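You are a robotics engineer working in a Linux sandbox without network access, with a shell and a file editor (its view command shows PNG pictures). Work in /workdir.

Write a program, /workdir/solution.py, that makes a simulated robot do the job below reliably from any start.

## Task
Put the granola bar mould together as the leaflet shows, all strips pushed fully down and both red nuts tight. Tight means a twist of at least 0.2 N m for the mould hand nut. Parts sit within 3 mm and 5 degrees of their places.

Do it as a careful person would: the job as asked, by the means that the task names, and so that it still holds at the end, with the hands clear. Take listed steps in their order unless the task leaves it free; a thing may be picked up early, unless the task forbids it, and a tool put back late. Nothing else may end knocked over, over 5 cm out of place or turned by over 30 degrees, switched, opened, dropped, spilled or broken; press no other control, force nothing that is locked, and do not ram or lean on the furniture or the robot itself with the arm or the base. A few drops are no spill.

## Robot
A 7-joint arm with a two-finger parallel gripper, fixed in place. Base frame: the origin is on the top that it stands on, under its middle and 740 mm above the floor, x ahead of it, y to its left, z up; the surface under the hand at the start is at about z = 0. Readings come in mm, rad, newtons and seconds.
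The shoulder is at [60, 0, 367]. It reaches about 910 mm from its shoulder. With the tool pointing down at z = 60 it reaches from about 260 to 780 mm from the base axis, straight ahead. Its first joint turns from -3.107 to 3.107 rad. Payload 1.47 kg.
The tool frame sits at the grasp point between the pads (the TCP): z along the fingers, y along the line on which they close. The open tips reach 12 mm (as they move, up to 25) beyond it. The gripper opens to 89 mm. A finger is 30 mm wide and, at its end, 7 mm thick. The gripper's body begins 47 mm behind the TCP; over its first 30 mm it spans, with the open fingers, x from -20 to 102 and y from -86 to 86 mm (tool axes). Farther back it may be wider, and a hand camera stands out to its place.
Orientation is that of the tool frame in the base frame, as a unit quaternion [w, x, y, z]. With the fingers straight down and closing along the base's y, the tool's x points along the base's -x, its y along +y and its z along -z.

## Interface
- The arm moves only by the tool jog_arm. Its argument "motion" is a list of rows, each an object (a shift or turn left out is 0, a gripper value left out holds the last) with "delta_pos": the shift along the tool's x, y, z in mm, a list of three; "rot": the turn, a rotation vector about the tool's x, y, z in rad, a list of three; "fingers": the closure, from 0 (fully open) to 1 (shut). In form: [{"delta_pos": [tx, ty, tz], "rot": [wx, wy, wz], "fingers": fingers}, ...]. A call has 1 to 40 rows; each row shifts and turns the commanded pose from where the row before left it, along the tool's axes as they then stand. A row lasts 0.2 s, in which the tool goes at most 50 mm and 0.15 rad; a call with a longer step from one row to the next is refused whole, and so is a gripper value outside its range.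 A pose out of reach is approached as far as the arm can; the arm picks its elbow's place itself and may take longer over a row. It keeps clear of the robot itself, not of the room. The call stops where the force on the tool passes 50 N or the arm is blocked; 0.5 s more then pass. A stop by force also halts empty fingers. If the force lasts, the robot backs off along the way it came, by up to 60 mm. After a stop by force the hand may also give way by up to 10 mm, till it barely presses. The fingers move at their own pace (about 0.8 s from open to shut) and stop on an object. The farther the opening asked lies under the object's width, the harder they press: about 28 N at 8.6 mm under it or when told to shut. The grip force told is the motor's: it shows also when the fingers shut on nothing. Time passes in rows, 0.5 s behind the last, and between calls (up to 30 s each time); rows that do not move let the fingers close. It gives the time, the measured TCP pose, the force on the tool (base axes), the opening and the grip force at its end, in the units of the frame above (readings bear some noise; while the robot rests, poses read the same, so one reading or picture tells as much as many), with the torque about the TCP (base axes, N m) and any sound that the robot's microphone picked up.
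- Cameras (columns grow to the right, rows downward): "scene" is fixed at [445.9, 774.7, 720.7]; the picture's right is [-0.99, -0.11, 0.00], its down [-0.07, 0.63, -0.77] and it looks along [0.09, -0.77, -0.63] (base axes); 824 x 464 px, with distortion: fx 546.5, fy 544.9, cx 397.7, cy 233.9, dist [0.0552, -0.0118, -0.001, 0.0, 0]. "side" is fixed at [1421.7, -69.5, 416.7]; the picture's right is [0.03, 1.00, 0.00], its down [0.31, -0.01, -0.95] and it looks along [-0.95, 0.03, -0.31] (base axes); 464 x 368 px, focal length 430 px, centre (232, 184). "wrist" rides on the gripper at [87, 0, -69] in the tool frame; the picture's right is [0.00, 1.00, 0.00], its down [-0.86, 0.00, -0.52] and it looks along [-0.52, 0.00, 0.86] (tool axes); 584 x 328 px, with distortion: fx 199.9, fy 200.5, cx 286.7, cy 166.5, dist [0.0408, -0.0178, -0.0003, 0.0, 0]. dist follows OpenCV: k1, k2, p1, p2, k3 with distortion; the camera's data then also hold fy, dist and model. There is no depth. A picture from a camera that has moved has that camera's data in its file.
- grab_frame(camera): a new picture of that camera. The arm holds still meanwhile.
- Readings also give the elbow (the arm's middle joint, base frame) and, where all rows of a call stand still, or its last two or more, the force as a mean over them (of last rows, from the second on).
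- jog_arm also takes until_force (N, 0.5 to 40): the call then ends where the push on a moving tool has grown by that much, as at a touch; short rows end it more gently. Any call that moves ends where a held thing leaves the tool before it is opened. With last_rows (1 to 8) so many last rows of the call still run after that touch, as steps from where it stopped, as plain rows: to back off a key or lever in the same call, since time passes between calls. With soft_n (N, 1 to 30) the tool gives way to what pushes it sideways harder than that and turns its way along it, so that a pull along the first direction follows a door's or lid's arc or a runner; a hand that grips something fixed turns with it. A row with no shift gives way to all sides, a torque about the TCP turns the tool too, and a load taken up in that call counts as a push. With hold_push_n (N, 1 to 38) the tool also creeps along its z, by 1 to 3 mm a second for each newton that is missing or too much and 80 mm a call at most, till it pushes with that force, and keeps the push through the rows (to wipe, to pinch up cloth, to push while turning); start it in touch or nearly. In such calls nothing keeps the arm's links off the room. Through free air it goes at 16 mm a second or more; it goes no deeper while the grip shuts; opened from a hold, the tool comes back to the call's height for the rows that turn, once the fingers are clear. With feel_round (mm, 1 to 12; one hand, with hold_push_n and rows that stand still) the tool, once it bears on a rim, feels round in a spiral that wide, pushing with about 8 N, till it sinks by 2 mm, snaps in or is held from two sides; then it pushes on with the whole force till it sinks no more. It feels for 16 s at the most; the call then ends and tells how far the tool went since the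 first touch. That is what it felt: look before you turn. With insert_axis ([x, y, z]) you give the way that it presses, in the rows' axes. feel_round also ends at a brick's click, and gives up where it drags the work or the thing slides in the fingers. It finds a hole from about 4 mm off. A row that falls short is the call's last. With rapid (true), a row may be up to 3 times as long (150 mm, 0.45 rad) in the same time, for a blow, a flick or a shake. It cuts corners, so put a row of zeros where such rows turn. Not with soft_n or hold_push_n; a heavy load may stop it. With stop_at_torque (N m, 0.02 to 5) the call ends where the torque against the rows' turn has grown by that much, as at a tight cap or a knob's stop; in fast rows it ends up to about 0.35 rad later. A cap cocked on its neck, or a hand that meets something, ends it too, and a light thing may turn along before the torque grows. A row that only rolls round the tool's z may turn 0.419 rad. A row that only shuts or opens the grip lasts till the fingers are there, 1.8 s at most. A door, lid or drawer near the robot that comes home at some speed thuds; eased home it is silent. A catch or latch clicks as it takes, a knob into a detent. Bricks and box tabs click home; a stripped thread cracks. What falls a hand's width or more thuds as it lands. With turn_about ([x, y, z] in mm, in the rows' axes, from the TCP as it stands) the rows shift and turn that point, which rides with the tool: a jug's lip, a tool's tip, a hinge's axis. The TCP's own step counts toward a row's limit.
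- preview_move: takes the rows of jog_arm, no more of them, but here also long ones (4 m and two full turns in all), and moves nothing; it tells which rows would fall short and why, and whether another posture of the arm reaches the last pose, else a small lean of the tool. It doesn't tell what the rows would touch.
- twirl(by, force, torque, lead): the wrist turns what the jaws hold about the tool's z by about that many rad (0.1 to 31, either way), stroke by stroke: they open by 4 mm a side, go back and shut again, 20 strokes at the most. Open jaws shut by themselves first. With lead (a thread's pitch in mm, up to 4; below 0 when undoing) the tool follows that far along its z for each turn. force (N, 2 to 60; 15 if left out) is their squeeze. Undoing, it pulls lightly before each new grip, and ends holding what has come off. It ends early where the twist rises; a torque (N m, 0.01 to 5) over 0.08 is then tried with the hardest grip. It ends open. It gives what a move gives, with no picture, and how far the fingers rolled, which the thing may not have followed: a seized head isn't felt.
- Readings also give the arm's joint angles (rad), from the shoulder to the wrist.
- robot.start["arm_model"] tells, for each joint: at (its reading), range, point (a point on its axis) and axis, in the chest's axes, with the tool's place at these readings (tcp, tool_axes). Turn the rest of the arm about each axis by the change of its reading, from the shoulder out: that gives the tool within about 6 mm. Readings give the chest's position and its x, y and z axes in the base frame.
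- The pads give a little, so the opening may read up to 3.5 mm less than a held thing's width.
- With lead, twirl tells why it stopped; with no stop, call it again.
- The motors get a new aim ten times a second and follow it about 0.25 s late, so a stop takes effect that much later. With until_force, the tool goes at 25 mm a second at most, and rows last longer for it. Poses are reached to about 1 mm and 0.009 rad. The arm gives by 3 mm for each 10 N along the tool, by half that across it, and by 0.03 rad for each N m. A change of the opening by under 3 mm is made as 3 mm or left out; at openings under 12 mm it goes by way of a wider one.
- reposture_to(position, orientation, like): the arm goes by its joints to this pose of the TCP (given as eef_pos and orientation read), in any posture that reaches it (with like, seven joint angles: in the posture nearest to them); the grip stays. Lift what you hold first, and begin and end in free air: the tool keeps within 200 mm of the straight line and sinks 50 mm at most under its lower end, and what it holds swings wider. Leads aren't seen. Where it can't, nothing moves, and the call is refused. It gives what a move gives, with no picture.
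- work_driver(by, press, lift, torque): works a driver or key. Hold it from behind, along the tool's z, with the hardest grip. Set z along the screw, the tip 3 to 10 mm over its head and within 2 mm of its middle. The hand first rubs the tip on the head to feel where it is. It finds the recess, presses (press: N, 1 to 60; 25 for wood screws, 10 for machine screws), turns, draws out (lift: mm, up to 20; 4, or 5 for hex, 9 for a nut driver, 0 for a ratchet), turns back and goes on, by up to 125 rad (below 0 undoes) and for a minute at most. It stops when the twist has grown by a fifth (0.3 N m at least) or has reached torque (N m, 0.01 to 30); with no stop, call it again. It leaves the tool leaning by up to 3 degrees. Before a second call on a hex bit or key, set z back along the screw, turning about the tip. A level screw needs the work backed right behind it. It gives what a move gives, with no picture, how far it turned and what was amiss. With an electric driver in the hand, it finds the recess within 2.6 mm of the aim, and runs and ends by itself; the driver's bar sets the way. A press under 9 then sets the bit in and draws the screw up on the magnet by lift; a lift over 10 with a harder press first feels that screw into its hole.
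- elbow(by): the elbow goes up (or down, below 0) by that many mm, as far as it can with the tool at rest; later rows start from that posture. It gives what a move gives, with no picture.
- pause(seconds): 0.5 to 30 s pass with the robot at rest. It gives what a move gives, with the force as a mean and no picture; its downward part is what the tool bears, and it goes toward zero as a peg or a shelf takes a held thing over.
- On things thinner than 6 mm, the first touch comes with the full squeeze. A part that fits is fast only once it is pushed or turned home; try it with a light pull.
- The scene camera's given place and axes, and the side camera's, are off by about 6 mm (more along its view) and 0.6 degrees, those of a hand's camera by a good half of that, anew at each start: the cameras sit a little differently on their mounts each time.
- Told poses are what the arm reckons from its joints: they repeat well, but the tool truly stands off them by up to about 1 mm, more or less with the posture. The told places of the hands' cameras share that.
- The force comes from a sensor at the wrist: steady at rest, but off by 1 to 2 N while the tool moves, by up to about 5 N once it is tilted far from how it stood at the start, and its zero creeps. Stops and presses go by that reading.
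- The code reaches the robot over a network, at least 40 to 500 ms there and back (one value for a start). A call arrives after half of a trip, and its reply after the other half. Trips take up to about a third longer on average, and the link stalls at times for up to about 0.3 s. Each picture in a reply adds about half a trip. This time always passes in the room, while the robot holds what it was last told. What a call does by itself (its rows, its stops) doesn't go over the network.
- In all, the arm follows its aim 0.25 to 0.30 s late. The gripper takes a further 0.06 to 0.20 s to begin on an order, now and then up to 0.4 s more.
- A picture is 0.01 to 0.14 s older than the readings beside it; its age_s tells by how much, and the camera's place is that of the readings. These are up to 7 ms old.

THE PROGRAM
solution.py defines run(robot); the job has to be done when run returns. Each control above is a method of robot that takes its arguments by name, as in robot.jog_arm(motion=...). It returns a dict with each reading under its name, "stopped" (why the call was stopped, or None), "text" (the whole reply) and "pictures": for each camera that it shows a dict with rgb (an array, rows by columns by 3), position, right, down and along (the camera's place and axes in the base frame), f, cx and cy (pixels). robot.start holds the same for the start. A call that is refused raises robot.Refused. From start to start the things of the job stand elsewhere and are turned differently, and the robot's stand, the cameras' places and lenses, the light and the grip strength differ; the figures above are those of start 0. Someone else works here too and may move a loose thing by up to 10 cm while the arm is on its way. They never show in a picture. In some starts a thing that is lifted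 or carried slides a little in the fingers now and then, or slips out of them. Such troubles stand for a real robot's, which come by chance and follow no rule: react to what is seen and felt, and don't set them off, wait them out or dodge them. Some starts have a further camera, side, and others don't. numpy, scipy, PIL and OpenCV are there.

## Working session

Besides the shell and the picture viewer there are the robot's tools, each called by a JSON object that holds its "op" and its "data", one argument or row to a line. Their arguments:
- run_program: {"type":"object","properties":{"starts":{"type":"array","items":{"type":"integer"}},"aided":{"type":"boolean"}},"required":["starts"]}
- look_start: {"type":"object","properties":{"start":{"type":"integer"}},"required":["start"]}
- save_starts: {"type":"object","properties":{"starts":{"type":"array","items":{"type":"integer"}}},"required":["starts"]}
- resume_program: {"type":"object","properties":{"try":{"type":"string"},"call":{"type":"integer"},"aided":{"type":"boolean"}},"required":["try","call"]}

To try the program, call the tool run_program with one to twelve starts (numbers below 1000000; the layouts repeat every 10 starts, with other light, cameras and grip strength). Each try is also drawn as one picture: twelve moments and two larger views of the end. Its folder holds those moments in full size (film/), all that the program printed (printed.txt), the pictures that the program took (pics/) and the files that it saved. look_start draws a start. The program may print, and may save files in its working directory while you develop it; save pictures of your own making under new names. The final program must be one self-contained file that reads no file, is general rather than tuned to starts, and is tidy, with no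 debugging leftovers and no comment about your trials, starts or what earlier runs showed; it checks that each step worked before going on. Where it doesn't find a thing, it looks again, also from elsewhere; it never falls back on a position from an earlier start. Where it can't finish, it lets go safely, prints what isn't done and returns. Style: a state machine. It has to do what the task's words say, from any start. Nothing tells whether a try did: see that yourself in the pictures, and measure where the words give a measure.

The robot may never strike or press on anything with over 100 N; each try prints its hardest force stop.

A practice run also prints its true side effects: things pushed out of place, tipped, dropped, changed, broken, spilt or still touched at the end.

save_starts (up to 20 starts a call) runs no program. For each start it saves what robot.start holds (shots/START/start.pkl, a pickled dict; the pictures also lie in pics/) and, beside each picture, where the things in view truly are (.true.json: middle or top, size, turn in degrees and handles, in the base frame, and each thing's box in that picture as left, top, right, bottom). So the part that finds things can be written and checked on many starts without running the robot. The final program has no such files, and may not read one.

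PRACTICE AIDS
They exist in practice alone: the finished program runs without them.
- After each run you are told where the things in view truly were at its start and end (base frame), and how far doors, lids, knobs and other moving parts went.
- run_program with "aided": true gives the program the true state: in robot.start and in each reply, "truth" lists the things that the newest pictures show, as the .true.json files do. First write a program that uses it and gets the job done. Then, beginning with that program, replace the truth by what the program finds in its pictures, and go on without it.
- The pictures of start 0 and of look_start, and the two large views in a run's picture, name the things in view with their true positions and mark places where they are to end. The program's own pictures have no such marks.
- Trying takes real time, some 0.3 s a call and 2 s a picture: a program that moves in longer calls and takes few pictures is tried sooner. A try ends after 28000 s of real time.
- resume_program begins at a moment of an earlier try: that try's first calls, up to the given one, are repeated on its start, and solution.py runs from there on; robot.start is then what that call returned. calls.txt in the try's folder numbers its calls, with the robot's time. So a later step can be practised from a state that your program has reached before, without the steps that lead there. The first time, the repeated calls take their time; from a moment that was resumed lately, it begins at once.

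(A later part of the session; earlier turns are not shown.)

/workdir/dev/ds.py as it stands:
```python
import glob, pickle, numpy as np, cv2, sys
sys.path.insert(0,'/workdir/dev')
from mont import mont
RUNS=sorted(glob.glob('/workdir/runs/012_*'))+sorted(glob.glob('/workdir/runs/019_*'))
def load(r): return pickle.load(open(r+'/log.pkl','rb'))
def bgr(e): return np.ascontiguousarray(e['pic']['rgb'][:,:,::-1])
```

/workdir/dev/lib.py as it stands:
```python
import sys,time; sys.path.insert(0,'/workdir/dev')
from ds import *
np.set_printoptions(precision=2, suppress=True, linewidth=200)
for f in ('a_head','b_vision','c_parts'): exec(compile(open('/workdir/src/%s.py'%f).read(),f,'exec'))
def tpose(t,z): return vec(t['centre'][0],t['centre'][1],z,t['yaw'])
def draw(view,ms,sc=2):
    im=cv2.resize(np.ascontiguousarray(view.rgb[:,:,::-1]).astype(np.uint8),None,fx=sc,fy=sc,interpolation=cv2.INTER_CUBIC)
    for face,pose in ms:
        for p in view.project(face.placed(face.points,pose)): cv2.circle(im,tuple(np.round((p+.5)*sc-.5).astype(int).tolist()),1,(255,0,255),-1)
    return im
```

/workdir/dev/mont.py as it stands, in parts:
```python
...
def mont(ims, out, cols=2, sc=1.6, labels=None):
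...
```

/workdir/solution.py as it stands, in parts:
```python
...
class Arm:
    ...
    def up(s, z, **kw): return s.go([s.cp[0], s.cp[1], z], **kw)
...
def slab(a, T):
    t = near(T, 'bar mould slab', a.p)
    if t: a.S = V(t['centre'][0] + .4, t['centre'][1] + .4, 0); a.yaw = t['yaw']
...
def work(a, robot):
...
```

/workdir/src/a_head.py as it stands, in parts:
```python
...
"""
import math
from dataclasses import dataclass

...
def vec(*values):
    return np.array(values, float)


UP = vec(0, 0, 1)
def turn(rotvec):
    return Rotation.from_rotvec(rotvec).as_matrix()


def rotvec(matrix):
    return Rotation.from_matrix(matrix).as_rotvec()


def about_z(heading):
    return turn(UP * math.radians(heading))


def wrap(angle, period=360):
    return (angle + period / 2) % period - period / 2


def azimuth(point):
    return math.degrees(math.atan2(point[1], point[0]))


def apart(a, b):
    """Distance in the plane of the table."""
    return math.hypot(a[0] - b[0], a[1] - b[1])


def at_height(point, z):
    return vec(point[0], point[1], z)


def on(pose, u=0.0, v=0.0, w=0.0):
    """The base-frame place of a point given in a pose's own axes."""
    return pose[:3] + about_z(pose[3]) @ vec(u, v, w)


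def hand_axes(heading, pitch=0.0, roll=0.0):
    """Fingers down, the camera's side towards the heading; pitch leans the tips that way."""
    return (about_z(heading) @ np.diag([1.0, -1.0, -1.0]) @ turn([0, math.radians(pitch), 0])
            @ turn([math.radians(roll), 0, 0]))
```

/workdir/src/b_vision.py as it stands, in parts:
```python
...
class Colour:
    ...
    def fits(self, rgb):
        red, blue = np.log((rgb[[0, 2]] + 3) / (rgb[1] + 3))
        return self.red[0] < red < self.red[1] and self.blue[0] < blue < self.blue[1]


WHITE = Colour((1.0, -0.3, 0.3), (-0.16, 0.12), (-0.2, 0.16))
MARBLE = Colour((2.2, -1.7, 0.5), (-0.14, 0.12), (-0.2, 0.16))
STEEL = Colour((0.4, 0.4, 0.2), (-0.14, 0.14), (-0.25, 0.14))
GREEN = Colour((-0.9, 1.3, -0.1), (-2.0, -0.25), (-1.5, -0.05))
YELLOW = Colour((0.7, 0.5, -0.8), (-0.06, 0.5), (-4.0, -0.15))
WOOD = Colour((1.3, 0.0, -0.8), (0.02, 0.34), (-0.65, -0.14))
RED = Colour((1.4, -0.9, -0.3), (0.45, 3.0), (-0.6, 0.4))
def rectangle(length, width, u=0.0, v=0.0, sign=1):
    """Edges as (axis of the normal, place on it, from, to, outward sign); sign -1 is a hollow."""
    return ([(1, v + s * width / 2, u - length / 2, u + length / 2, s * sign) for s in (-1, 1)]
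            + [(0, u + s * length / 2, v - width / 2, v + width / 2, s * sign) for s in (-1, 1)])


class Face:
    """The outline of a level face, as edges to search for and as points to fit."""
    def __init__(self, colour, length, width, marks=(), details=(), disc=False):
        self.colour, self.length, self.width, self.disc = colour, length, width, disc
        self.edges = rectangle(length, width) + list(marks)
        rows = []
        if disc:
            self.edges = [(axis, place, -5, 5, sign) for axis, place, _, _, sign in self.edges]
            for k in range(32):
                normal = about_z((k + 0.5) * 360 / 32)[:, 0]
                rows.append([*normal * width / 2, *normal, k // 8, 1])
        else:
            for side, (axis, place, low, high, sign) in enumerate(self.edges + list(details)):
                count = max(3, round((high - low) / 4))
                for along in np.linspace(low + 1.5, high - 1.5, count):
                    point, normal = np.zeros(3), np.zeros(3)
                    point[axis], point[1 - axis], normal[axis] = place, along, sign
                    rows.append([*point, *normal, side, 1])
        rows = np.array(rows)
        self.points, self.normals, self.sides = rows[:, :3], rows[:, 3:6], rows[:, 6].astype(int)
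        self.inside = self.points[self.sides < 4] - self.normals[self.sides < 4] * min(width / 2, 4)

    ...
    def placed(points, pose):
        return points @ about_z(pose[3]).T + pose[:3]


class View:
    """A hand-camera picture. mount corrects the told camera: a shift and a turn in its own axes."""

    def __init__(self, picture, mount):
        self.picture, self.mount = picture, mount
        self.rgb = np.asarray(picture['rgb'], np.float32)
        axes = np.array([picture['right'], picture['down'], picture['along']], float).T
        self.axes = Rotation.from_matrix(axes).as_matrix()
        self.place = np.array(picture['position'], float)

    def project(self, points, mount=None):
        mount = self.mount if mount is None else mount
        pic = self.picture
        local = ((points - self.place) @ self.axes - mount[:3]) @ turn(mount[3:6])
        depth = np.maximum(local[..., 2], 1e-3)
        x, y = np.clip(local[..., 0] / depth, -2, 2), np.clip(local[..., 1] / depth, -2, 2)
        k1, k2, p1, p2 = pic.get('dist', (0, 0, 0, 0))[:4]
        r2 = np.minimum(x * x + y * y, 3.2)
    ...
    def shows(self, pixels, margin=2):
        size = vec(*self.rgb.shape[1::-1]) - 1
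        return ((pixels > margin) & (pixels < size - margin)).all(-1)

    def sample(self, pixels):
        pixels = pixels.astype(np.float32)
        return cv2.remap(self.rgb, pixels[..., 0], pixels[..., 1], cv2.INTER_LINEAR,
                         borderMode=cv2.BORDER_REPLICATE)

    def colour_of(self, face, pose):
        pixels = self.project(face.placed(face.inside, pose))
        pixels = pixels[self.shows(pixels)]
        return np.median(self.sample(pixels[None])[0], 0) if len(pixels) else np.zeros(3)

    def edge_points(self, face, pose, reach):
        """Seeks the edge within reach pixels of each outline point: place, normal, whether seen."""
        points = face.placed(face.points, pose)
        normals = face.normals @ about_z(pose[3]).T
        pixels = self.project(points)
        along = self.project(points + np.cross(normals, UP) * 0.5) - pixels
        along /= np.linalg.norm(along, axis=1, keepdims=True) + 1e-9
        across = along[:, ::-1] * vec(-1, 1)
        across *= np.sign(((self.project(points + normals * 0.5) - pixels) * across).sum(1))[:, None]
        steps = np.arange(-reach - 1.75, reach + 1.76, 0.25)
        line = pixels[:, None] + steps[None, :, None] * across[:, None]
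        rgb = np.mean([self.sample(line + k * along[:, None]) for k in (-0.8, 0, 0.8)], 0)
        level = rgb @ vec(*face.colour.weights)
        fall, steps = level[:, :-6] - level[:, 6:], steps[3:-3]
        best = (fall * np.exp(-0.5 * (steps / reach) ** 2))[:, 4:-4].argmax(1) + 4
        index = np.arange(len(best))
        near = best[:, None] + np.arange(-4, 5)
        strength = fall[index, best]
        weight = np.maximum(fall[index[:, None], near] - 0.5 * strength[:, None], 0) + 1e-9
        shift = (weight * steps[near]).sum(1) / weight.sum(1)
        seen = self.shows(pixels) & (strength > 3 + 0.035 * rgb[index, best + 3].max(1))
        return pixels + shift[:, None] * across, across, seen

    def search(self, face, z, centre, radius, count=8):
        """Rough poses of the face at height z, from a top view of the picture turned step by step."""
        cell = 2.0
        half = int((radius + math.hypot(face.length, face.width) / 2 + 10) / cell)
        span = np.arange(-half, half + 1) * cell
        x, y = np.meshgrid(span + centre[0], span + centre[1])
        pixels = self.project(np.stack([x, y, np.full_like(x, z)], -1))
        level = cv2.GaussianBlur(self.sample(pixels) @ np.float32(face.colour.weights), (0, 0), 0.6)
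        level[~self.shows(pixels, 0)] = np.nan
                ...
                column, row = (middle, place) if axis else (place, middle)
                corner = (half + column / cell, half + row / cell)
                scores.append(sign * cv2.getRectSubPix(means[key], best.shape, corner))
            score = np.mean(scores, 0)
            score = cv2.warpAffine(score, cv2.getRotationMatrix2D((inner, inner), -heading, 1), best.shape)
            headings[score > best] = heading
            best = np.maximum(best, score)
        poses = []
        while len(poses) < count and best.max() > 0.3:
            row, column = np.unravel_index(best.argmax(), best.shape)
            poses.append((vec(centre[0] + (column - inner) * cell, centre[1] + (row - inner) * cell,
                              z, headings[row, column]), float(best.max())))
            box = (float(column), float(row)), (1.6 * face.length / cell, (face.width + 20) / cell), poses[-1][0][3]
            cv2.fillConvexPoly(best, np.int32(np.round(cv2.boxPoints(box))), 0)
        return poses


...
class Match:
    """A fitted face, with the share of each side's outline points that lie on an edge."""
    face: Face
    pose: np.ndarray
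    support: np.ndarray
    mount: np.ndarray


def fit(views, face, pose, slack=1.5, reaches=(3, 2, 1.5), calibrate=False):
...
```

```bash
cd /workdir && python3 - <<'E'
s=open('src/b_vision.py').read()
s=s.replace('''    """A hand-camera picture. mount corrects the told camera: a shift and a turn in its own axes."""

    def __init__(self, picture, mount):
        self.picture, self.mount = picture, mount
''','''    """A hand-camera picture.

    mount corrects the told camera by a shift and a turn in its own axes. screens are boxes that
    hide what lies behind them, each as the pose of its top, its length, width and height.
    """

    def __init__(self, picture, mount, screens=()):
        self.picture, self.mount, self.screens = picture, mount, screens
''')
s=s.replace('''    def sample(self, pixels):''','''    def hides(self, points):
        hidden = np.zeros(len(points), bool)
        for pose, length, width, height in self.screens:
            local = (points - pose[:3]) @ about_z(pose[3])
            ray = (self.place - points) @ about_z(pose[3]) + 1e-9
            low = (vec(-length / 2, -width / 2, -height) - local) / ray
            high = (vec(length / 2, width / 2, 0) - local) / ray
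            hidden |= np.maximum(np.minimum(low, high).max(1), 0) < np.maximum(low, high).min(1)
        return hidden

    def sample(self, pixels):''')
s=s.replace("seen = self.shows(pixels) & (strength > 3 + 0.035 * rgb[index, best + 3].max(1))\n        return pixels + shift[:, None] * across, across, seen",
"seen = self.shows(pixels) & ~self.hides(points) & (strength > 3 + 0.035 * rgb[index, best + 3].max(1))\n        return pixels + shift[:, None] * across, across, seen")
s=s.replace("rows.append([*normal * width / 2, *normal, k // 8, 1])","rows.append([*normal * width / 2, *normal, k // 8])").replace("rows.append([*point, *normal, side, 1])","rows.append([*point, *normal, side])")
s=s.replace("while len(poses) < count and best.max() > 0.3:","while len(poses) < count and best.max() > least:").replace("def search(self, face, z, centre, radius, count=8):","def search(self, face, z, centre, radius, count=8, least=0.42):")
s+='''
def sightings(view, face, z, centre, radius, slack=1.5, least=0.42):
    """The places where the face shows in its own colour and with both long sides, best first."""
    matches = []
    for pose, score in view.search(face, z, centre, radius, least=least):
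        match = fit([view], face, pose, slack)
        match.score = score
        if match.support[:2].min() > 0.25 and match.support[:2].mean() > 0.5:
            if face.colour.fits(view.colour_of(face, match.pose)):
                matches.append(match)
    return matches

'''
s=s.replace("    mount: np.ndarray\n","    mount: np.ndarray\n    score: float = 0.0\n")
open('src/b_vision.py','w').write(s)
E
cat > src/c_parts.py <<'E'

# ---------------------------------------------------------------- the mould and its parts

SLAB_TOP = 22
TRAY_FLOOR = 4
GROOVES = (52, 0, -52)
WALL_SLOTS = (83.5, -83.5)
DIVIDER_SLOTS = (49.2, 16.4, -16.4, -49.2)
STUDS = (109, -109)
THREAD_PITCH = 1.25


def hollow(length, width, u=0.0, v=0.0):
    return rectangle(length, width, u, v, sign=-1)


SLAB = Face(MARBLE, 250, 150)
BARE_SLAB = Face(MARBLE, 250, 150, marks=[edge for v in GROOVES for edge in hollow(196, 6, v=v)[:2]],
                 details=[edge for v in GROOVES for edge in hollow(196, 6, v=v)[2:]])
RAIL_SLOTS = [(u, 9) for u in WALL_SLOTS] + [(u, 6) for u in DIVIDER_SLOTS]


@dataclass(frozen=True)
class Part:
    name: str
    face: Face          # the upper face that it is found by
    stored: float       # height of that face as the part stands on its tray
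    seated: float       # and in the mould
    entry: float        # how far it sinks into the mould once it lines up
    thickness: float    # between the pads
    offset: float       # of the grip from the middle, towards the camera
    depth: float        # of the finger tips under the face
    crosswise: bool = False
    crown: float = 0.0  # height of a handle over the face


RAIL = Part('long rail', Face(WHITE, 194, 5, marks=[e for u, w in RAIL_SLOTS for e in hollow(w, 5, u)[2:]]),
            stored=40, seated=52, entry=6, thickness=5, offset=0, depth=24)
# Cross strips are gripped where the fingers pass between two rails, and above the tray's pegs.
WALL = Part('end wall', Face(GREEN, 132, 8),
            stored=34, seated=52, entry=30, thickness=8, offset=-25, depth=18, crosswise=True)
DIVIDER = Part('divider', Face(YELLOW, 132, 5),
               stored=34, seated=52, entry=30, thickness=5, offset=-25, depth=18, crosswise=True)
PLATE = Part('pressing plate', Face(WOOD, 180, 120),
             stored=19, seated=60, entry=7, thickness=21, offset=0, depth=-2.5, crown=18)
BAR = Part('clamp bar', Face(STEEL, 242, 26, marks=[e for u in STUDS for e in hollow(9, 9, u)]),
           stored=24, seated=87, entry=27, thickness=26, offset=28, depth=15)
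NUT = Part('nut', Face(RED, 26, 26, disc=True),
           stored=24, seated=114, entry=12, thickness=26, offset=0, depth=16, crosswise=True)
NUT_TIGHT = 107


@dataclass(frozen=True)
class Job:
    """A part, its seat on the slab, and a shift from the seat at which the part finds a level rest."""
    part: Part
    u: float
    v: float
    rest: tuple


JOBS = ([Job(RAIL, 0, v, (0, -14 if v > 0 else 14)) for v in GROOVES]
        + [Job(WALL, u, 0, (-math.copysign(16, u), -10)) for u in WALL_SLOTS]
        + [Job(DIVIDER, u, 0, (12, -10)) for u in DIVIDER_SLOTS]
        + [Job(PLATE, 0, 0, (0, 14)), Job(BAR, 0, 0, (0, 9))]
        + [Job(NUT, u, 0, (9, 0)) for u in STUDS])

E
cat > src/d_arm.py <<'E'

# ---------------------------------------------------------------- arm

TIP = 25            # from the TCP to the ends of nearly shut fingers
FULL_OPENING = 88.8
TRAVEL = 180        # TCP height at which a held part clears the slab's posts
SHOULDER = vec(60, 0, 367)


class Setback(Exception):
    """A step did not work."""


class Dropped(Exception):
    """The part has left the fingers."""


def lean_for(point):
    """The pitch that brings a far point within reach."""
    return float(np.clip((apart(point, SHOULDER) - 660) / 5, 0, 25))


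def outward(heading, point):
    """Of a heading and its reverse, the one that keeps the camera away from the robot."""
    return azimuth(point) + wrap(heading - azimuth(point), 180)


class Arm:
    """Moves to base-frame poses. The rows are relative, so it keeps track of the pose aimed at."""

    def __init__(self, robot):
        self.robot = robot
        self.held_width = None
        self.note(robot.start)
        self.rebase()

    def note(self, reply):
        w, x, y, z = reply['orientation']
        self.reply, self.stopped = reply, reply.get('stopped')
        self.place, self.axes = vec(*reply['eef_pos']), Rotation.from_quat([x, y, z, w]).as_matrix()
        self.width = reply['gripper_width']
        if self.held_width is not None and (self.width < self.held_width - 3 or 'left' in (self.stopped or '')):
            self.held_width = None
            self.rebase()
            raise Dropped()

    def rebase(self):
        self.aim, self.aim_axes = self.place.copy(), self.axes.copy()

    def command(self, name, **arguments):
        """A call after which the arm aims at where it stands."""
        self.note(getattr(self.robot, name)(**arguments))
        self.rebase()

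    def glide(self, place, axes, step, settle=0, **options):
        """Runs a straight line of rows and tells whether it got through without a stop."""
        shift, swing = place - self.aim, rotvec(self.aim_axes.T @ axes)
        count = max(1, math.ceil(max(np.linalg.norm(shift) / step, np.linalg.norm(swing) / 0.14)))
        rows = [{'delta_pos': ((self.aim_axes @ turn(swing * k / count)).T @ shift / count).tolist(),
                 'rot': (swing / count).tolist()} for k in range(count)] + [{}] * settle
        for first in range(0, len(rows), 40):
            self.note(self.robot.jog_arm(motion=rows[first:first + 40], **options))
            if self.stopped:
                self.rebase()
                return False
        # At rest in free air the reading tells more about the aim than the sum of many rows does.
        trust = 0.0
        if settle and np.linalg.norm(self.reply['ft_force']) < 6:
            trust = min(0.7, 0.2 + np.linalg.norm(shift) / 400 + np.linalg.norm(swing) / 3)
        self.aim = place + trust * (self.place - place)
        self.aim_axes = turn(trust * rotvec(self.axes @ axes.T)) @ axes
        return True

    def is_at(self, place, axes):
        return np.linalg.norm(self.place - place) < 6 and np.linalg.norm(rotvec(self.axes.T @ axes)) < 0.06

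    def move(self, place, axes=None, step=40, settle=2):
        axes = self.aim_axes if axes is None else axes
        self.glide(place, axes, step, settle)
        if not self.is_at(place, axes):
            self.rebase()
            raise Setback(f'the arm fell short of its aim ({self.stopped})')

    def rise(self, by, step=12):
        self.move(self.aim + UP * by, step=step, settle=0)

    def descend(self, z, force, step=1.5):
        """Goes straight down and tells whether something was touched before the height z."""
        return not self.glide(at_height(self.aim, z), self.aim_axes, step, until_force=force)

    def push(self, force, seconds):
        """Presses down, giving way sideways so that chamfers can lead."""
        self.command('jog_arm', motion=[{}] * round(seconds * 5), hold_push_n=force, soft_n=1.5)

    def roll(self, angle, advance, step, **options):
        """Turns about the tool's own axis and tells whether that ended at a stop."""
        count = math.ceil(abs(angle) / step)
        row = {'rot': [0, 0, angle / count], 'delta_pos': [0, 0, advance / count]}
        self.note(self.robot.jog_arm(motion=[row] * count, **options))
        if self.stopped:
            self.rebase()
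        else:
            self.aim = self.aim + self.aim_axes[:, 2] * advance
            self.aim_axes = self.aim_axes @ turn(UP * angle)
        return bool(self.stopped)

    def fingers(self, opening):
        self.held_width = None
        self.note(self.robot.jog_arm(motion=[{'fingers': float(np.clip(1 - opening / FULL_OPENING, 0, 1))}]))

    def reposture(self, place, axes):
        """Goes to a pose by the joints, ending with the elbow up."""
        x, y, z, w = Rotation.from_matrix(axes).as_quat()
        like = [math.radians(azimuth(place)), 0.1, 0, 1.9, 0, 1.1,
                math.radians(wrap(azimuth(place) - azimuth(axes[:, 0])))]
        self.command('reposture_to', position=place.tolist(), orientation=[w, x, y, z], like=like)

    def lift_clear(self, z=TRAVEL):
        if self.aim[2] < z - 5:
            self.move(at_height(self.aim, z), step=30, settle=0)

    def travel(self, place, axes):
        """Goes up, across and down to a pose."""
        self.lift_clear()
        above = at_height(place, max(place[2], TRAVEL))
        try:
            if np.linalg.norm(rotvec(self.aim_axes.T @ axes)) > 2.4:
                middle = (self.aim + above) / 2
                self.move(middle, hand_axes(azimuth(middle)), settle=0)
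            self.move(above, axes)
        except Setback:
            self.lift_clear(TRAVEL + 130)
            self.reposture(at_height(above, self.aim[2]), axes)
            self.move(above, axes)
        self.keep_elbow_up()
        if np.linalg.norm(self.aim - place) > 2:
            self.move(place, axes)

    def keep_elbow_up(self):
        sideways = about_z(azimuth(self.place - SHOULDER))[:, 1]
        if abs((vec(*self.reply['elbow']) - SHOULDER) @ sideways) > 70:
            self.command('elbow', by=150)

E
cat > src/e_job.py <<'E'

# ---------------------------------------------------------------- the job

SWEEP = ((0, 500), (35, 400), (-22, 700), (70, 450), (-55, 550), (25, 700))   # azimuth, distance
LOOKOUT = 340
TIGHT = 0.4         # N m
MAX_SETBACKS = 8    # for one part


class State(Enum):
    SURVEY = auto()
    CALIBRATE = auto()
    SEEK = auto()
    AIM = auto()
    GRASP = auto()
    CARRY = auto()
    SEAT = auto()
    SCREW = auto()
    CHECK = auto()
    PUT_BACK = auto()
    FINISH = auto()
    DONE = auto()


@dataclass
class Hold:
    """Where a part and the hand were when the fingers shut."""
    part_pose: np.ndarray
    place: np.ndarray
    axes: np.ndarray

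    def hand_for(self, pose):
        """The hand pose that brings the part to a pose, or to that pose's reverse."""
        heading = azimuth(self.axes[:, 0])
        swing = about_z(outward(heading + pose[3] - self.part_pose[3], pose) - heading)
        return pose[:3] + swing @ (self.place - self.part_pose[:3]), swing @ self.axes


class Assembly:
    def __init__(self, robot):
        self.robot, self.arm = robot, Arm(robot)
        self.eye = self.arm.axes.T @ (vec(*robot.start['pictures']['wrist']['position']) - self.arm.place)
        self.mount = np.zeros(6)
        self.table = 0.0
        self.slab = None
        self.overviews = []
        self.todo, self.placed = list(JOBS), []
        self.last_seen = {}
        self.target = self.hold = None
        self.jaw_offset = 0.0
        self.setbacks = 0
        self.fallen = False

    def run(self):
        state = State.SURVEY
        while state is not State.DONE:
            try:
                state = getattr(self, state.name.lower())()
            except Dropped:
                state = self.after_drop(state)
            except (Setback, self.robot.Refused) as why:
                state = self.after_setback(state, why)

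    @property
    def job(self):
        return self.todo[0]

    # ---- troubles

    def after_drop(self, state):
        print(f'{self.job.part.name}: slipped out of the fingers in {state.name}')
        self.fallen = True
        self.last_seen[self.job.part] = self.arm.place.copy()
        self.setbacks += 1
        return State.SEEK if self.setbacks < MAX_SETBACKS else State.FINISH

    def after_setback(self, state, why):
        print(f'{state.name}: {why}')
        self.setbacks += 1
        if state is State.FINISH:
            return State.DONE
        if self.arm.held_width is not None and state is not State.PUT_BACK:
            return State.CARRY if state is State.SEAT and self.setbacks % 2 else State.PUT_BACK
        if self.setbacks >= MAX_SETBACKS:
            return State.FINISH
        if state in (State.SURVEY, State.CALIBRATE):
            return State.SURVEY
        return State.SEEK

    # ---- looking

    def seat_pose(self, job, du=0.0, dv=0.0):
        return vec(*on(self.slab, job.u + du, job.v + dv, job.part.seated - SLAB_TOP),
                   self.slab[3] + 90 * job.part.crosswise)

    def look(self, screens=()):
        return View(self.robot.grab_frame(camera='wrist')['pictures']['wrist'], self.mount, screens)

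    def look_from(self, place, axes, screens=()):
        self.arm.travel(place, axes)
        return self.look(screens)

    def overview(self, point, twist=0):
        """A picture from high up, with the point near its middle."""
        self.arm.lift_clear(LOOKOUT - 60)
        distance = float(np.clip(math.hypot(*point[:2]) - 50, 340, 680))
        place = about_z(azimuth(point)) @ vec(distance, 0, LOOKOUT)
        return self.look_from(place, hand_axes(azimuth(point) + twist, 20))

    def sweep(self):
        for heading, distance in SWEEP:
            yield self.overview(about_z(heading) @ vec(distance, 0, 0))

    def set_slab(self, pose):
        """Of the two headings that fit the slab, keeps the one whose v points towards the robot."""
        self.slab = vec(*pose[:2], self.table + SLAB_TOP, outward(pose[3] - 90, pose) + 90)

    def screens(self):
        """Boxes round the parts in the mould, a little larger than they are."""
        return [(self.seat_pose(job) + vec(0, 0, 1, 0), job.part.face.length + 5, job.part.face.width + 5,
                 30 if job.part.seated < 55 else 10) for job in self.placed]

    def watch_slab(self):
        """Measures the slab's pose anew, and finds it again if it has been moved."""
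        # A held plate hides what is under the hand, so the slab is then seen from beyond its end.
        aside = 260 if self.arm.held_width is not None and self.job.part is PLATE else 0
        for _ in range(3):
            place = at_height(on(self.slab, aside, 12), TRAVEL + 10 + aside / 4)
            view = self.look_from(place, hand_axes(self.slab[3] - 90), self.screens())
            match = fit([view], SLAB, self.slab, slack=0.3)
            shift = apart(match.pose, self.slab)
            if match.support[0] > 0.45 and match.support[2:4].max() > 0.55 and shift < 4:
                trust = 1.0 if shift > 1.2 + aside / 200 else 0.0 if aside else 0.5
                self.set_slab(self.slab + trust * (match.pose - self.slab))
                return
            for twist in (None, 0, 50):
                view = view if twist is None else self.overview(self.slab, twist)
                found = [fit([view], SLAB, pose, slack=0.3)
                         for pose, _ in view.search(SLAB, self.slab[2], self.slab, 160, count=3, least=0.3)]
                found = [match for match in found if np.sort(match.support)[1] > 0.4]
                if found:
                    self.set_slab(found[0].pose)
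                    break
        raise Setback('the slab is not clearly in view')

    def is_placed(self, part, view, pose):
        """Whether a sighting is in line with a part of that kind that is already in the mould."""
        for job in self.placed:
            seat = self.seat_pose(job)
            seen = pose[:3] + (view.place - pose[:3]) * (seat[2] - pose[2]) / (view.place[2] - pose[2])
            if job.part is part and apart(seen, seat) < 14:
                return True
        return False

    def loose(self, part, view, centre, radius):
        """Sightings of loose parts of a kind."""
        heights = [part.stored] + ([part.seated, part.seated + 25] if self.fallen else [])
        found = []
        for z in heights:
            found += sightings(view, part.face, self.table + z, centre, radius, slack=8 if self.fallen else 1.5)
        return sorted((m for m in found if not self.is_placed(part, view, m.pose)), key=lambda m: -m.score)

    # ---- states

    def survey(self):
        """Looks over the table for the slab and for a first place of each kind of part."""
        arm = self.arm
        arm.lift_clear(LOOKOUT + 40)
        arm.fingers(FULL_OPENING)
        arm.reposture(vec(SWEEP[0][1], 0, LOOKOUT), hand_axes(0))
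        parts, slabs, best = {job.part for job in self.todo}, [], {}
        self.overviews = []
        for view in self.sweep():
            self.overviews.append(view)
            slabs += sightings(view, BARE_SLAB, self.table + SLAB_TOP, view.place, 400, slack=5, least=0.35)
            for part in parts:
                for match in sightings(view, part.face, self.table + part.stored, view.place, 400, slack=5):
                    if part not in best or match.score > best[part].score:
                        best[part] = match
            if slabs and len(best) == len(parts) and len(self.overviews) >= 3:
                break
        if not slabs:
            raise Setback('the slab is not in view')
        self.set_slab(max(slabs, key=lambda match: match.score).pose)
        self.last_seen = {part: match.pose for part, match in best.items()}
        return State.CALIBRATE

    def calibrate(self):
        """Feels the slab's height, then finds its pose and the camera's true mount together."""
        arm = self.arm
        across, radial = self.slab[3] - 90, azimuth(self.slab)
        arm.travel(at_height(on(self.slab, 0, -26), TRAVEL), hand_axes(across))
        top = self.feel_top(self.slab[2], margin=30)
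        if top is None or abs(top - SLAB_TOP) > 15:
            raise Setback('the slab is not where it was seen')
        self.table = top - SLAB_TOP
        arm.lift_clear()
        arm.fingers(FULL_OPENING)
        along = outward(self.slab[3], self.slab)
        views = [self.look_from(at_height(on(self.slab, u, v), z), hand_axes(heading, pitch))
                 for u, v, z, heading, pitch in (
                     (0, 12, 180, across, 0), (150, -30, 250, across, 10), (60, -30, 230, radial + 85, 0),
                     (-150, -30, 250, across, 10), (-60, -30, 230, radial - 95, 0), (-25, 0, 180, along, 0))]
        found = sightings(views[0], BARE_SLAB, top, self.slab, 130, slack=5, least=0.35)
        if not found:
            raise Setback('the slab is not in view')
        match = fit(views, BARE_SLAB, vec(*found[0].pose[:2], top, found[0].pose[3]), slack=0.1,
                    reaches=(8, 6, 4, 3, 2), calibrate=True)
        views += self.overviews if apart(match.pose, self.slab) < 15 else []
        views[0].mount = match.mount
        match = fit(views, BARE_SLAB, match.pose, slack=0.1, reaches=(2.5, 2, 1.5, 1.5), calibrate=True)
        if match.support[4:10].mean() < 0.5:
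            raise Setback('the pictures of the slab do not agree')
        self.mount = match.mount
        self.set_slab(match.pose)
        self.setbacks = 0
        return State.SEEK

    def seek(self):
        """Finds a loose part: round its last place, then over the whole table."""
        part = self.job.part
        self.arm.lift_clear()
        self.arm.fingers(FULL_OPENING)
        hint = self.last_seen.get(part)
        nearby = (self.overview(hint, twist) for twist in (0, 60, -60) if hint is not None)
        for view in itertools.chain(nearby, self.sweep()):
            found = self.loose(part, view, view.place, 350)
            if found:
                self.target = found[0]
                self.last_seen[part] = found[0].pose
                return State.AIM
            self.fallen = True
        self.setbacks += 2
        raise Setback(f'no loose {part.name} is in view')

    def grasp_axes(self, part, pose):
        heading = self.slab[3] - 90 - 45 * (self.setbacks % 4) if part.face.disc else pose[3]
        heading = outward(heading, pose)
        return hand_axes(heading, lean_for(pose[:3] + about_z(heading)[:, 0] * part.offset))

    def aim(self):
        """Measures the part from close by, with the camera over its outer end."""
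        part, pose = self.job.part, self.target.pose
        axes = self.grasp_axes(part, pose)
        end = pose[:3] + about_z(azimuth(axes[:, 0]))[:, 0] * (part.face.length / 2 - 5)
        place = end - axes @ self.eye
        place[2] = TRAVEL if apart(pose, self.slab) < 200 else pose[2] + 80 + part.face.length / 10
        view = self.look_from(place, axes)
        found = sightings(view, part.face, pose[2], pose, 24, slack=8 if self.fallen else 1.5)
        found = [match for match in found if match.support[2:].max() > 0.6]
        if not found:
            raise Setback(f'the {part.name} is no longer where it was seen')
        self.target = min(found, key=lambda match: apart(match.pose, pose))
        return State.GRASP

    def grasp(self):
        arm, part, pose = self.arm, self.job.part, self.target.pose.copy()
        if abs(pose[2] - self.table - part.stored) < 2.5:
            pose[2] = self.table + part.stored
        axes = self.grasp_axes(part, pose)
        tips = pose[:3] + about_z(azimuth(axes[:, 0]))[:, 0] * part.offset
        tips[2] += 15 * abs(axes[2, 0]) - part.depth
        place, opening = tips - axes[:, 2] * TIP, part.thickness + 16
        arm.fingers(opening)
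        arm.move(at_height(place, arm.aim[2]), axes, settle=0)
        arm.move(place + UP * (part.depth + part.crown + 14), axes)
        if arm.descend(place[2], force=7, step=3):
            if arm.place[2] > place[2] + part.depth + part.crown - 9:
                raise Setback(f'the fingers met something over the {part.name}')
            arm.rise(2.5)
        for _ in range(3):
            arm.fingers(0)
            if arm.width < part.thickness + 3:
                break
            arm.fingers(opening)    # something else is between the pads as well
            arm.rise(2.5)
        held = fit([self.look()], part.face, pose, slack=1, reaches=(5, 3, 2))
        if abs(arm.width - part.thickness) > 3 or not (part.face.disc or held.support[:2].mean() > 0.25):
            arm.fingers(opening)
            raise Setback(f'the fingers did not shut on the {part.name}')
        # The pads have centred and turned the part; along them it is where it was measured.
        side, heading = arm.axes[:, 1], azimuth(arm.axes[:, 0])
        if part in (RAIL, WALL, DIVIDER):
            self.jaw_offset += (np.clip((held.pose[:3] - arm.place) @ side, -1.5, 1.5) - self.jaw_offset) / 2
        pose[:3] += side * (self.jaw_offset - (pose[:3] - arm.place) @ side)
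        pose[3] = held.pose[3] if part is PLATE and abs(wrap(held.pose[3] - heading, 180)) < 3 else heading
        self.hold = Hold(pose, arm.place.copy(), arm.axes.copy())
        arm.held_width = arm.width
        arm.rise(22)
        if math.hypot(*pose[:2]) < 300:     # it may reach under the edge of the robot's stand
            arm.move(arm.aim + about_z(azimuth(pose))[:, 0] * 70, step=20, settle=0)
        return State.CARRY

    def carry(self):
        self.watch_slab()
        return State.SEAT

    def seat(self):
        """Rests the part beside its seat, which levels it and tells its height, then lowers it in."""
        arm, job, part = self.arm, self.job, self.job.part
        place, axes = self.hold.hand_for(self.seat_pose(job, *job.rest))
        level = place[2] + part.entry
        arm.travel(at_height(place, max(TRAVEL, level + 45)), axes)
        if not (arm.descend(level + 20, force=8, step=4.5) or arm.descend(level - 8, force=8)):
            raise Setback(f'the {part.name} found no rest beside its seat')
        if arm.place[2] > level + part.depth + part.crown:
            raise Setback(f'something is in the way of the {part.name}')
        level = arm.place[2]
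        home = level - part.entry
        for du, dv in ((0, 0), (1.5, 1.5), (-1.5, -1.5), (1.5, -1.5), (-1.5, 1.5)):
            arm.rise(4)
            place, axes = self.hold.hand_for(self.seat_pose(job, du, dv))
            arm.move(at_height(place, arm.aim[2]), axes)
            arm.descend(home - 4, force=5)
            if arm.place[2] > home + 1.5:
                arm.push(10, seconds=4)
            if arm.place[2] < home + (6 if part is NUT else 1.5):
                break
        else:
            arm.rise(level + 5 - arm.place[2], step=4)
            raise Setback(f'the {part.name} does not go into its seat')
        if part is NUT:
            return State.SCREW
        arm.fingers(part.thickness + 14)
        return State.CHECK

    def screw(self):
        """Runs the nut down stroke by stroke until the twist tells that it is tight."""
        arm, stroke = self.arm, 3.2
        advance = THREAD_PITCH * stroke / math.tau
        stud = self.seat_pose(self.job)
        start = hand_axes(azimuth(stud) + 92)
        place = at_height(stud, self.table + BAR.seated + 4 + TIP)
        for count in range(20):
            arm.fingers(NUT.thickness + 11)
            if count:
                arm.roll(-stroke if not stopped else -1.0, 0, step=0.4)
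            arm.move(place, start)
            arm.fingers(0)
            if abs(arm.width - NUT.thickness) > 3:
                raise Setback('the nut is not on its stud')
            stopped = arm.roll(stroke, advance, step=0.2, stop_at_torque=TIGHT)
            if stopped:
                break
        else:
            raise Setback('the nut does not come tight')
        arm.fingers(NUT.thickness + 14)
        return State.CHECK

    def feel_top(self, expected, margin=10):
        """Presses with shut fingers on what is under the hand and gives its height."""
        arm = self.arm
        arm.move(at_height(arm.aim, expected + TIP + margin), step=25)
        arm.fingers(0)
        return arm.place[2] - TIP if arm.descend(expected + TIP - margin / 2 - 3, force=8) else None

    def check(self):
        """Presses the part down and feels that it lies at its proper height."""
        arm, job, part = self.arm, self.job, self.job.part
        seat = self.seat_pose(job)
        heading = outward(seat[3], seat)
        expected = self.table + (NUT_TIGHT if part is NUT else part.seated + part.crown)
        spot = seat[:3] + about_z(heading)[:, 0] * min(part.offset, 0)
        arm.move(at_height(arm.aim, expected + TIP + 25), step=15, settle=0)
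        arm.move(at_height(spot, arm.aim[2]), hand_axes(heading), settle=0)
        top = self.feel_top(expected, margin=14)
        if top is not None and top > expected + 2:
            arm.push(18, seconds=3)
            top = arm.place[2] - TIP
        arm.rise(10)
        if top is None or abs(top - expected) > 2.2:
            self.fallen, self.last_seen[part] = True, seat
            raise Setback(f'the {part.name} does not lie at its proper height')
        print(f'{part.name} is in place')
        self.placed.append(self.todo.pop(0))
        self.setbacks, self.fallen = 0, False
        return State.SEEK if self.todo else State.FINISH

    def put_back(self):
        """Sets the held part down where it was taken from."""
        arm, hold = self.arm, self.hold
        try:
            arm.travel(hold.place + UP * 70, hold.axes)
            arm.descend(hold.place[2] - 4, force=5)
        finally:
            arm.fingers(self.job.part.thickness + 14)
        return State.SEEK if self.setbacks < MAX_SETBACKS else State.FINISH

    def finish(self):
        if self.todo:
            print('not done:', ', '.join(job.part.name for job in self.todo))
        else:
            print('the mould is put together')
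        self.arm.fingers(max(self.arm.width + 10, 20))
        self.arm.lift_clear(LOOKOUT - 60)
        return State.DONE


def run(robot):
    Assembly(robot).run()
E
sed -i 's/^import math$/import itertools\nimport math/; s/^from dataclasses import dataclass$/from dataclasses import dataclass\nfrom enum import Enum, auto/' src/a_head.py
cat > dev/wrap.py <<'E'


# ======== development logging (not part of the final program)
import sys, pickle, time, traceback
np.set_printoptions(precision=2, suppress=True, linewidth=200)
class Spy:
    def __init__(s, robot):
        s._r = robot; s.start = robot.start; s.Refused = robot.Refused; s.log = []; s.n = 0; s.state = ''; s.last = robot.start
    def __getattr__(s, name):
        def f(**kw):
            s.n += 1
            rep = getattr(s._r, name)(**kw)
            if name == 'grab_frame':
                s.log.append(dict(tag=s.state, n=s.n, cam=kw['camera'], pic=rep['pictures'][kw['camera']], p=np.array(s.last['eef_pos']), q=s.last['orientation'], w=s.last['gripper_width'], truth=rep.get('truth'), mount=s.job.mount))
                print('   %d pic %d' % (s.n, len(s.log) - 1))
            elif 'eef_pos' in rep:
                s.last = rep
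                print('   %d %s' % (s.n, name if name != 'jog_arm' else len(kw['motion'])), {k: v for k, v in kw.items() if k in ('until_force', 'hold_push_n', 'stop_at_torque')} or '', rep['eef_pos'], 'F', rep['ft_force'], 'Tz', rep['torque'][2], 'w', rep['gripper_width'], 't', rep['time'], (rep['stopped'] or '')[:75], rep.get('heard') or '')
            return rep
        return f
_fit = fit
def fit(views, face, pose, *a, **k):
    m = _fit(views, face, pose, *a, **k)
    if sys._getframe(1).f_code.co_name != 'sightings': print('  fit', sys._getframe(1).f_code.co_name, m.pose, m.support[:6], m.mount * vec(1, 1, 1, 1000, 1000, 1000) if k.get('calibrate') else '')
    return m
def spy_on(cls):
    for st in State:
        if hasattr(cls, st.name.lower()):
            def mk(g, st):
                def h(self):
                    self.robot.state = st.name; print('STATE', st.name, self.todo[0].part.name if self.todo else '', 'call', self.robot.n, (self.target.pose, round(self.target.score, 2), self.target.support[:4]) if st.name in ('AIM', 'GRASP', 'ERECT') else (self.slab, 'table %.1f jaw %.2f' % (self.table, self.jaw_offset)) if st.name == 'SEAT' else '')
                    return g(self)
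                return h
            setattr(cls, st.name.lower(), mk(getattr(cls, st.name.lower()), st))
spy_on(Assembly)
def run(robot):
    out = sys.stdout; sys.stdout = open('out.txt', 'w'); spy = Spy(robot)
    try:
        spy.job = Assembly(spy); dev_main(spy.job)
    except Exception: traceback.print_exc(file=sys.stdout)
    finally:
        pickle.dump(spy.log, open('log.pkl', 'wb')); sys.stdout.close(); sys.stdout = out
        L = [l.rstrip() for l in open('out.txt') if not l.startswith((' ', 'STATE')) and 'is in place' not in l]
        print('\n'.join(L[-12:]))
def dev_main(job): job.run()
E
cat > mk.sh <<'E'
#!/bin/bash
# mk.sh [dev [extra.py]]
cd /workdir; cat src/a_head.py src/b_vision.py src/c_parts.py src/d_arm.py src/e_job.py > solution.py
if [ "$1" = dev ]; then cat dev/wrap.py $2 >> solution.py; fi
python3 -c "import solution"
E
chmod +x mk.sh; ./mk.sh dev
```

```text
(no output)
```

{"op": "run_program", "data": {
  "starts": [20]
}}

```text
start 20: the program ran to its end; ended at 1071 s after 656 calls; force stops 0; side effects: none; picture: runs/020_start20/film.png
truly, at the start (base frame, mm): end wall middle [779.0, -174.0, 19.0], turned 132.0 degrees; bar divider middle [756.0, -195.0, 19.0], turned 132.0 degrees; end wall middle [733.0, -216.0, 19.0], turned 132.0 degrees; bar divider middle [710.0, -236.0, 19.0], turned 132.0 degrees; bar divider middle [687.0, -257.0, 19.0], turned 132.0 degrees; bar divider middle [664.0, -278.0, 19.0], turned 132.0 degrees; long rail middle [641.0, -299.0, 22.0], turned 132.0 degrees; long rail middle [618.0, -319.0, 22.0], turned 132.0 degrees; long rail middle [595.0, -340.0, 22.0], turned 132.0 degrees; pressing plate middle [307.0, 192.0, 21.0], turned 140.0 degrees; clamp bar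 middle [225.0, 117.0, 20.0], turned 140.0 degrees; mould hand nut middle [404.0, 239.0, 14.0], turned 140.0 degrees; mould hand nut middle [335.0, 296.0, 14.0], turned 140.0 degrees; bar mould slab middle [463.0, -74.0, 53.0], turned 135.0 degrees; bar mould fittings tray middle [283.0, 186.0, 8.0], turned 140.0 degrees; bar mould leaflet middle [283.0, -246.0, 133.0], turned 137.0 degrees
truly, at the end (base frame, mm): end wall middle [522.0, -134.0, 37.0], turned -135.0 degrees; bar divider middle [498.0, -109.0, 37.0], turned -135.0 degrees; end wall middle [404.0, -15.0, 37.0], turned -135.0 degrees; bar divider middle [475.0, -86.0, 37.0], turned -135.0 degrees; bar divider middle [451.0, -62.0, 37.0], turned -135.0 degrees; bar divider middle [428.0, -39.0, 37.0], turned -135.0 degrees; long rail middle [463.0, -74.0, 34.0], turned 135.0 degrees; long rail middle [500.0, -38.0, 34.0], turned 135.0 degrees; long rail middle [426.0, -111.0, 34.0], turned 135.0 degrees; pressing plate middle [310.0, 189.0, 21.0], turned 140.0 degrees; clamp bar middle [225.0, 117.0, 20.0], turned 140.0 degrees; mould hand nut middle [404.0, 239.0, 14.0], turned 140.0 degrees; mould hand nut middle [335.0, 296.0, 14.0], turned 140.0 degrees; bar mould fittings tray middle [283.0, 186.0, 8.0], turned 140.0 degrees; bar mould slab middle [463.0, -74.0, 53.0], turned 135.0 degrees
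CARRY: the slab is not clearly in view
CARRY: the slab is not clearly in view
CARRY: the slab is not clearly in view
CARRY: the slab is not clearly in view
CARRY: the slab is not clearly in view
CARRY: the slab is not clearly in view
CARRY: the slab is not clearly in view
CARRY: the slab is not clearly in view
not done: pressing plate, clamp bar, nut, nut
```

```bash
cd /workdir && f=runs/020_start20/out.txt; grep -n "fit" $f | cut -c1-150 | head -28; n=$(grep -n "STATE CARRY pressing" $f | head -1 | cut -d: -f1); sed -n "$((n-14)),$((n+22))p" $f | cut -c1-150
```

```text
31:  fit calibrate [462.59 -73.71  21.15 135.12] [0.92 0.97 0.94 0.87 0.99 1.  ] [-2.31  0.27  9.6   3.89  4.33  2.17]
32:  fit calibrate [462.63 -73.72  21.23 135.1 ] [0.88 0.96 0.95 0.86 0.99 1.  ] [-2.24  0.13  9.58  3.31  4.12  2.32]
49:  fit grasp [ 593.9  -340.67   38.47  131.89] [0.65 0.62 0.   0.   0.   0.  ] 
55:  fit watch_slab [462.43 -74.01  20.96 135.1 ] [0.95 0.94 0.87 0.76] 
89:  fit grasp [ 640.18 -299.35   38.46  132.06] [0.69 0.69 0.   0.   0.   0.  ] 
95:  fit watch_slab [462.61 -74.31  20.97 135.12] [0.94 0.1  0.87 0.66] 
129:  fit grasp [ 617.66 -319.35   38.63  131.69] [0.58 0.6  0.   0.   0.   0.  ] 
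135:  fit watch_slab [462.73 -75.31  20.98 135.13] [0.92 0.1  0.87 0.71] 
169:  fit grasp [ 732.78 -215.17   34.41  132.38] [0.88 0.7  1.   0.  ] 
175:  fit watch_slab [462.52 -74.02  20.99 135.07] [0.85 0.1  0.87 0.74] 
209:  fit grasp [ 778.23 -174.07   32.29  131.98] [0.79 0.76 1.   0.33] 
215:  fit watch_slab [462.4  -74.08  21.03 135.03] [0.92 0.1  0.87 0.63] 
249:  fit grasp [ 662.1  -278.38   32.8   131.96] [0.82 0.76 1.   1.  ] 
255:  fit watch_slab [462.47 -73.76  21.01 135.07] [0.94 0.1  0.92 0.68] 
289:  fit grasp [ 685.16 -257.97   32.97  132.22] [0.73 0.79 1.   1.  ] 
295:  fit watch_slab [462.54 -73.97  21.01 135.08] [0.95 0.08 0.92 0.66] 
329:  fit grasp [ 709.15 -237.93   33.65  132.04] [0.76 0.79 0.   1.  ] 
335:  fit watch_slab [462.63 -74.06  21.07 135.07] [0.95 0.1  0.89 0.63] 
369:  fit grasp [ 754.54 -195.56   32.55  132.29] [0.82 0.79 1.   1.  ] 
375:  fit watch_slab [462.62 -73.87  21.06 135.1 ] [0.95 0.1  0.92 0.66] 
410:  fit grasp [306.08 192.04  17.84 140.2 ] [0.91 0.84 1.   0.1 ] 
416:  fit watch_slab [462.47 -74.14  21.08 135.16] [0.73 0.08 0.   0.  ] 
417:  fit watch_slab [342.82   2.98  21.21  44.78] [0.27 0.05 0.05 0.82] 
418:  fit watch_slab [ 446.52 -157.64   21.1    42.44] [0.1  0.02 0.13 0.  ] 
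428:  fit watch_slab [462.57 -73.99  21.14 135.28] [0.71 0.11 0.   0.  ] 
429:  fit watch_slab [ 441.19 -161.33   21.1    47.44] [0.1  0.02 0.16 0.  ] 
430:  fit watch_slab [343.43   0.85  21.2   44.98] [0.13 0.03 0.08 0.82] 
438:  fit watch_slab [462.69 -74.18  21.07 135.03] [0.73 0.08 0.03 0.  ] 
   312 pic 45
STATE AIM pressing plate call 312 (array([306.08, 191.39,  18.18, 140.52]), 0.78, array([1., 1., 1., 1.]))
   313 12  [306.3, 194.2, 180.7] F [-0.6, 0.0, -0.1] Tz 0.01 w 88.8 t 533.1  
   314 4  [305.3, 193.3, 116.2] F [-0.5, -0.3, -0.3] Tz 0.01 w 88.8 t 534.5  
   315 pic 46
STATE GRASP pressing plate call 315 (array([305.99, 191.73,  18.12, 140.53]), 0.79, array([1., 1., 1., 1.]))
   316 1  [305.3, 193.3, 116.2] F [-0.5, -0.1, -0.3] Tz 0.0 w 36.7 t 536.1  
   317 1  [306.5, 192.0, 116.3] F [-0.4, -0.4, -0.1] Tz 0.01 w 36.7 t 536.9  
   318 4  [306.3, 191.8, 75.1] F [-0.6, 0.0, -0.1] Tz 0.01 w 36.7 t 538.3  
   319 10 {'until_force': 7} [306.0, 192.4, 46.3] F [-0.6, -0.3, -0.1] Tz 0.0 w 36.7 t 540.9  
   320 1  [306.0, 192.3, 46.4] F [-0.4, -0.6, 1.4] Tz 0.0 w 21.9 t 542.0  
   321 pic 47
  fit grasp [306.08 192.04  17.84 140.2 ] [0.91 0.84 1.   0.1 ] 
   322 2  [305.6, 192.4, 68.5] F [-0.2, -0.2, -2.4] Tz 0.01 w 21.9 t 543.1  
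STATE CARRY pressing plate call 322 
   323 4  [306.0, 191.8, 181.0] F [-0.1, -0.6, -2.1] Tz 0.0 w 21.9 t 544.6  
   324 13  [269.8, 101.6, 255.0] F [-0.3, -0.2, -2.1] Tz 0.01 w 21.9 t 547.8  
   325 pic 48
  fit watch_slab [462.47 -74.14  21.08 135.16] [0.73 0.08 0.   0.  ] 
  fit watch_slab [342.82   2.98  21.21  44.78] [0.27 0.05 0.05 0.82] 
  fit watch_slab [ 446.52 -157.64   21.1    42.44] [0.1  0.02 0.13 0.  ] 
   326 1  [269.8, 100.9, 280.5] F [-0.5, 0.0, -2.2] Tz 0.01 w 21.9 t 548.8  
   327 10  [412.9, -66.4, 340.8] F [-0.7, 0.0, -2.3] Tz 0.02 w 21.9 t 551.4  
   328 pic 49
   329 9  [413.3, -66.4, 339.5] F [-0.4, -0.3, -2.3] Tz 0.01 w 21.9 t 554.0  
   330 elbow  [413.2, -66.2, 339.4] F [-0.4, -0.4, -2.4] Tz 0.01 w 21.9 t 555.4  
   331 pic 50
   332 8  [269.6, 100.7, 255.1] F [-0.5, -0.3, -2.1] Tz 0.01 w 21.9 t 557.8  
   333 elbow  [269.4, 100.6, 254.7] F [-0.5, -0.1, -2.1] Tz 0.01 w 21.9 t 558.9  
   334 pic 51
  fit watch_slab [462.57 -73.99  21.14 135.28] [0.71 0.11 0.   0.  ] 
  fit watch_slab [ 441.19 -161.33   21.1    47.44] [0.1  0.02 0.16 0.  ] 
  fit watch_slab [343.43   0.85  21.2   44.98] [0.13 0.03 0.08 0.82] 
   335 1  [269.2, 100.1, 280.6] F [-0.5, -0.1, -2.4] Tz 0.0 w 21.9 t 560.0  
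   336 10  [413.3, -66.5, 339.5] F [-0.8, 0.1, -2.4] Tz 0.01 w 21.9 t 562.6  
   337 pic 52
   338 9  [412.8, -66.2, 339.7] F [-0.2, -0.1, -2.3] Tz 0.01 w 21.9 t 565.2  
```

```bash
cd /workdir && cat > dev/sh.py <<'E'
from lib import *
import glob
r=glob.glob('/workdir/runs/'+sys.argv[1]+'*')[0]; L=load(r); idx=[int(x) for x in sys.argv[2].split(',')]
sc=float(sys.argv[3]) if len(sys.argv)>3 else 1.3; cols=int(sys.argv[4]) if len(sys.argv)>4 else 2
mont([bgr(L[i]) for i in idx],'/workdir/v/a.png',cols,sc,['%d %s'%(i,L[i]['tag']) for i in idx])
E
sed -i "s/for f in ('a_head','b_vision','c_parts')/for f in ('a_head','b_vision','c_parts','d_arm','e_job')/" dev/lib.py; cd dev; python3 sh.py 020 48,20,10,11
```

```text
(no output)
```

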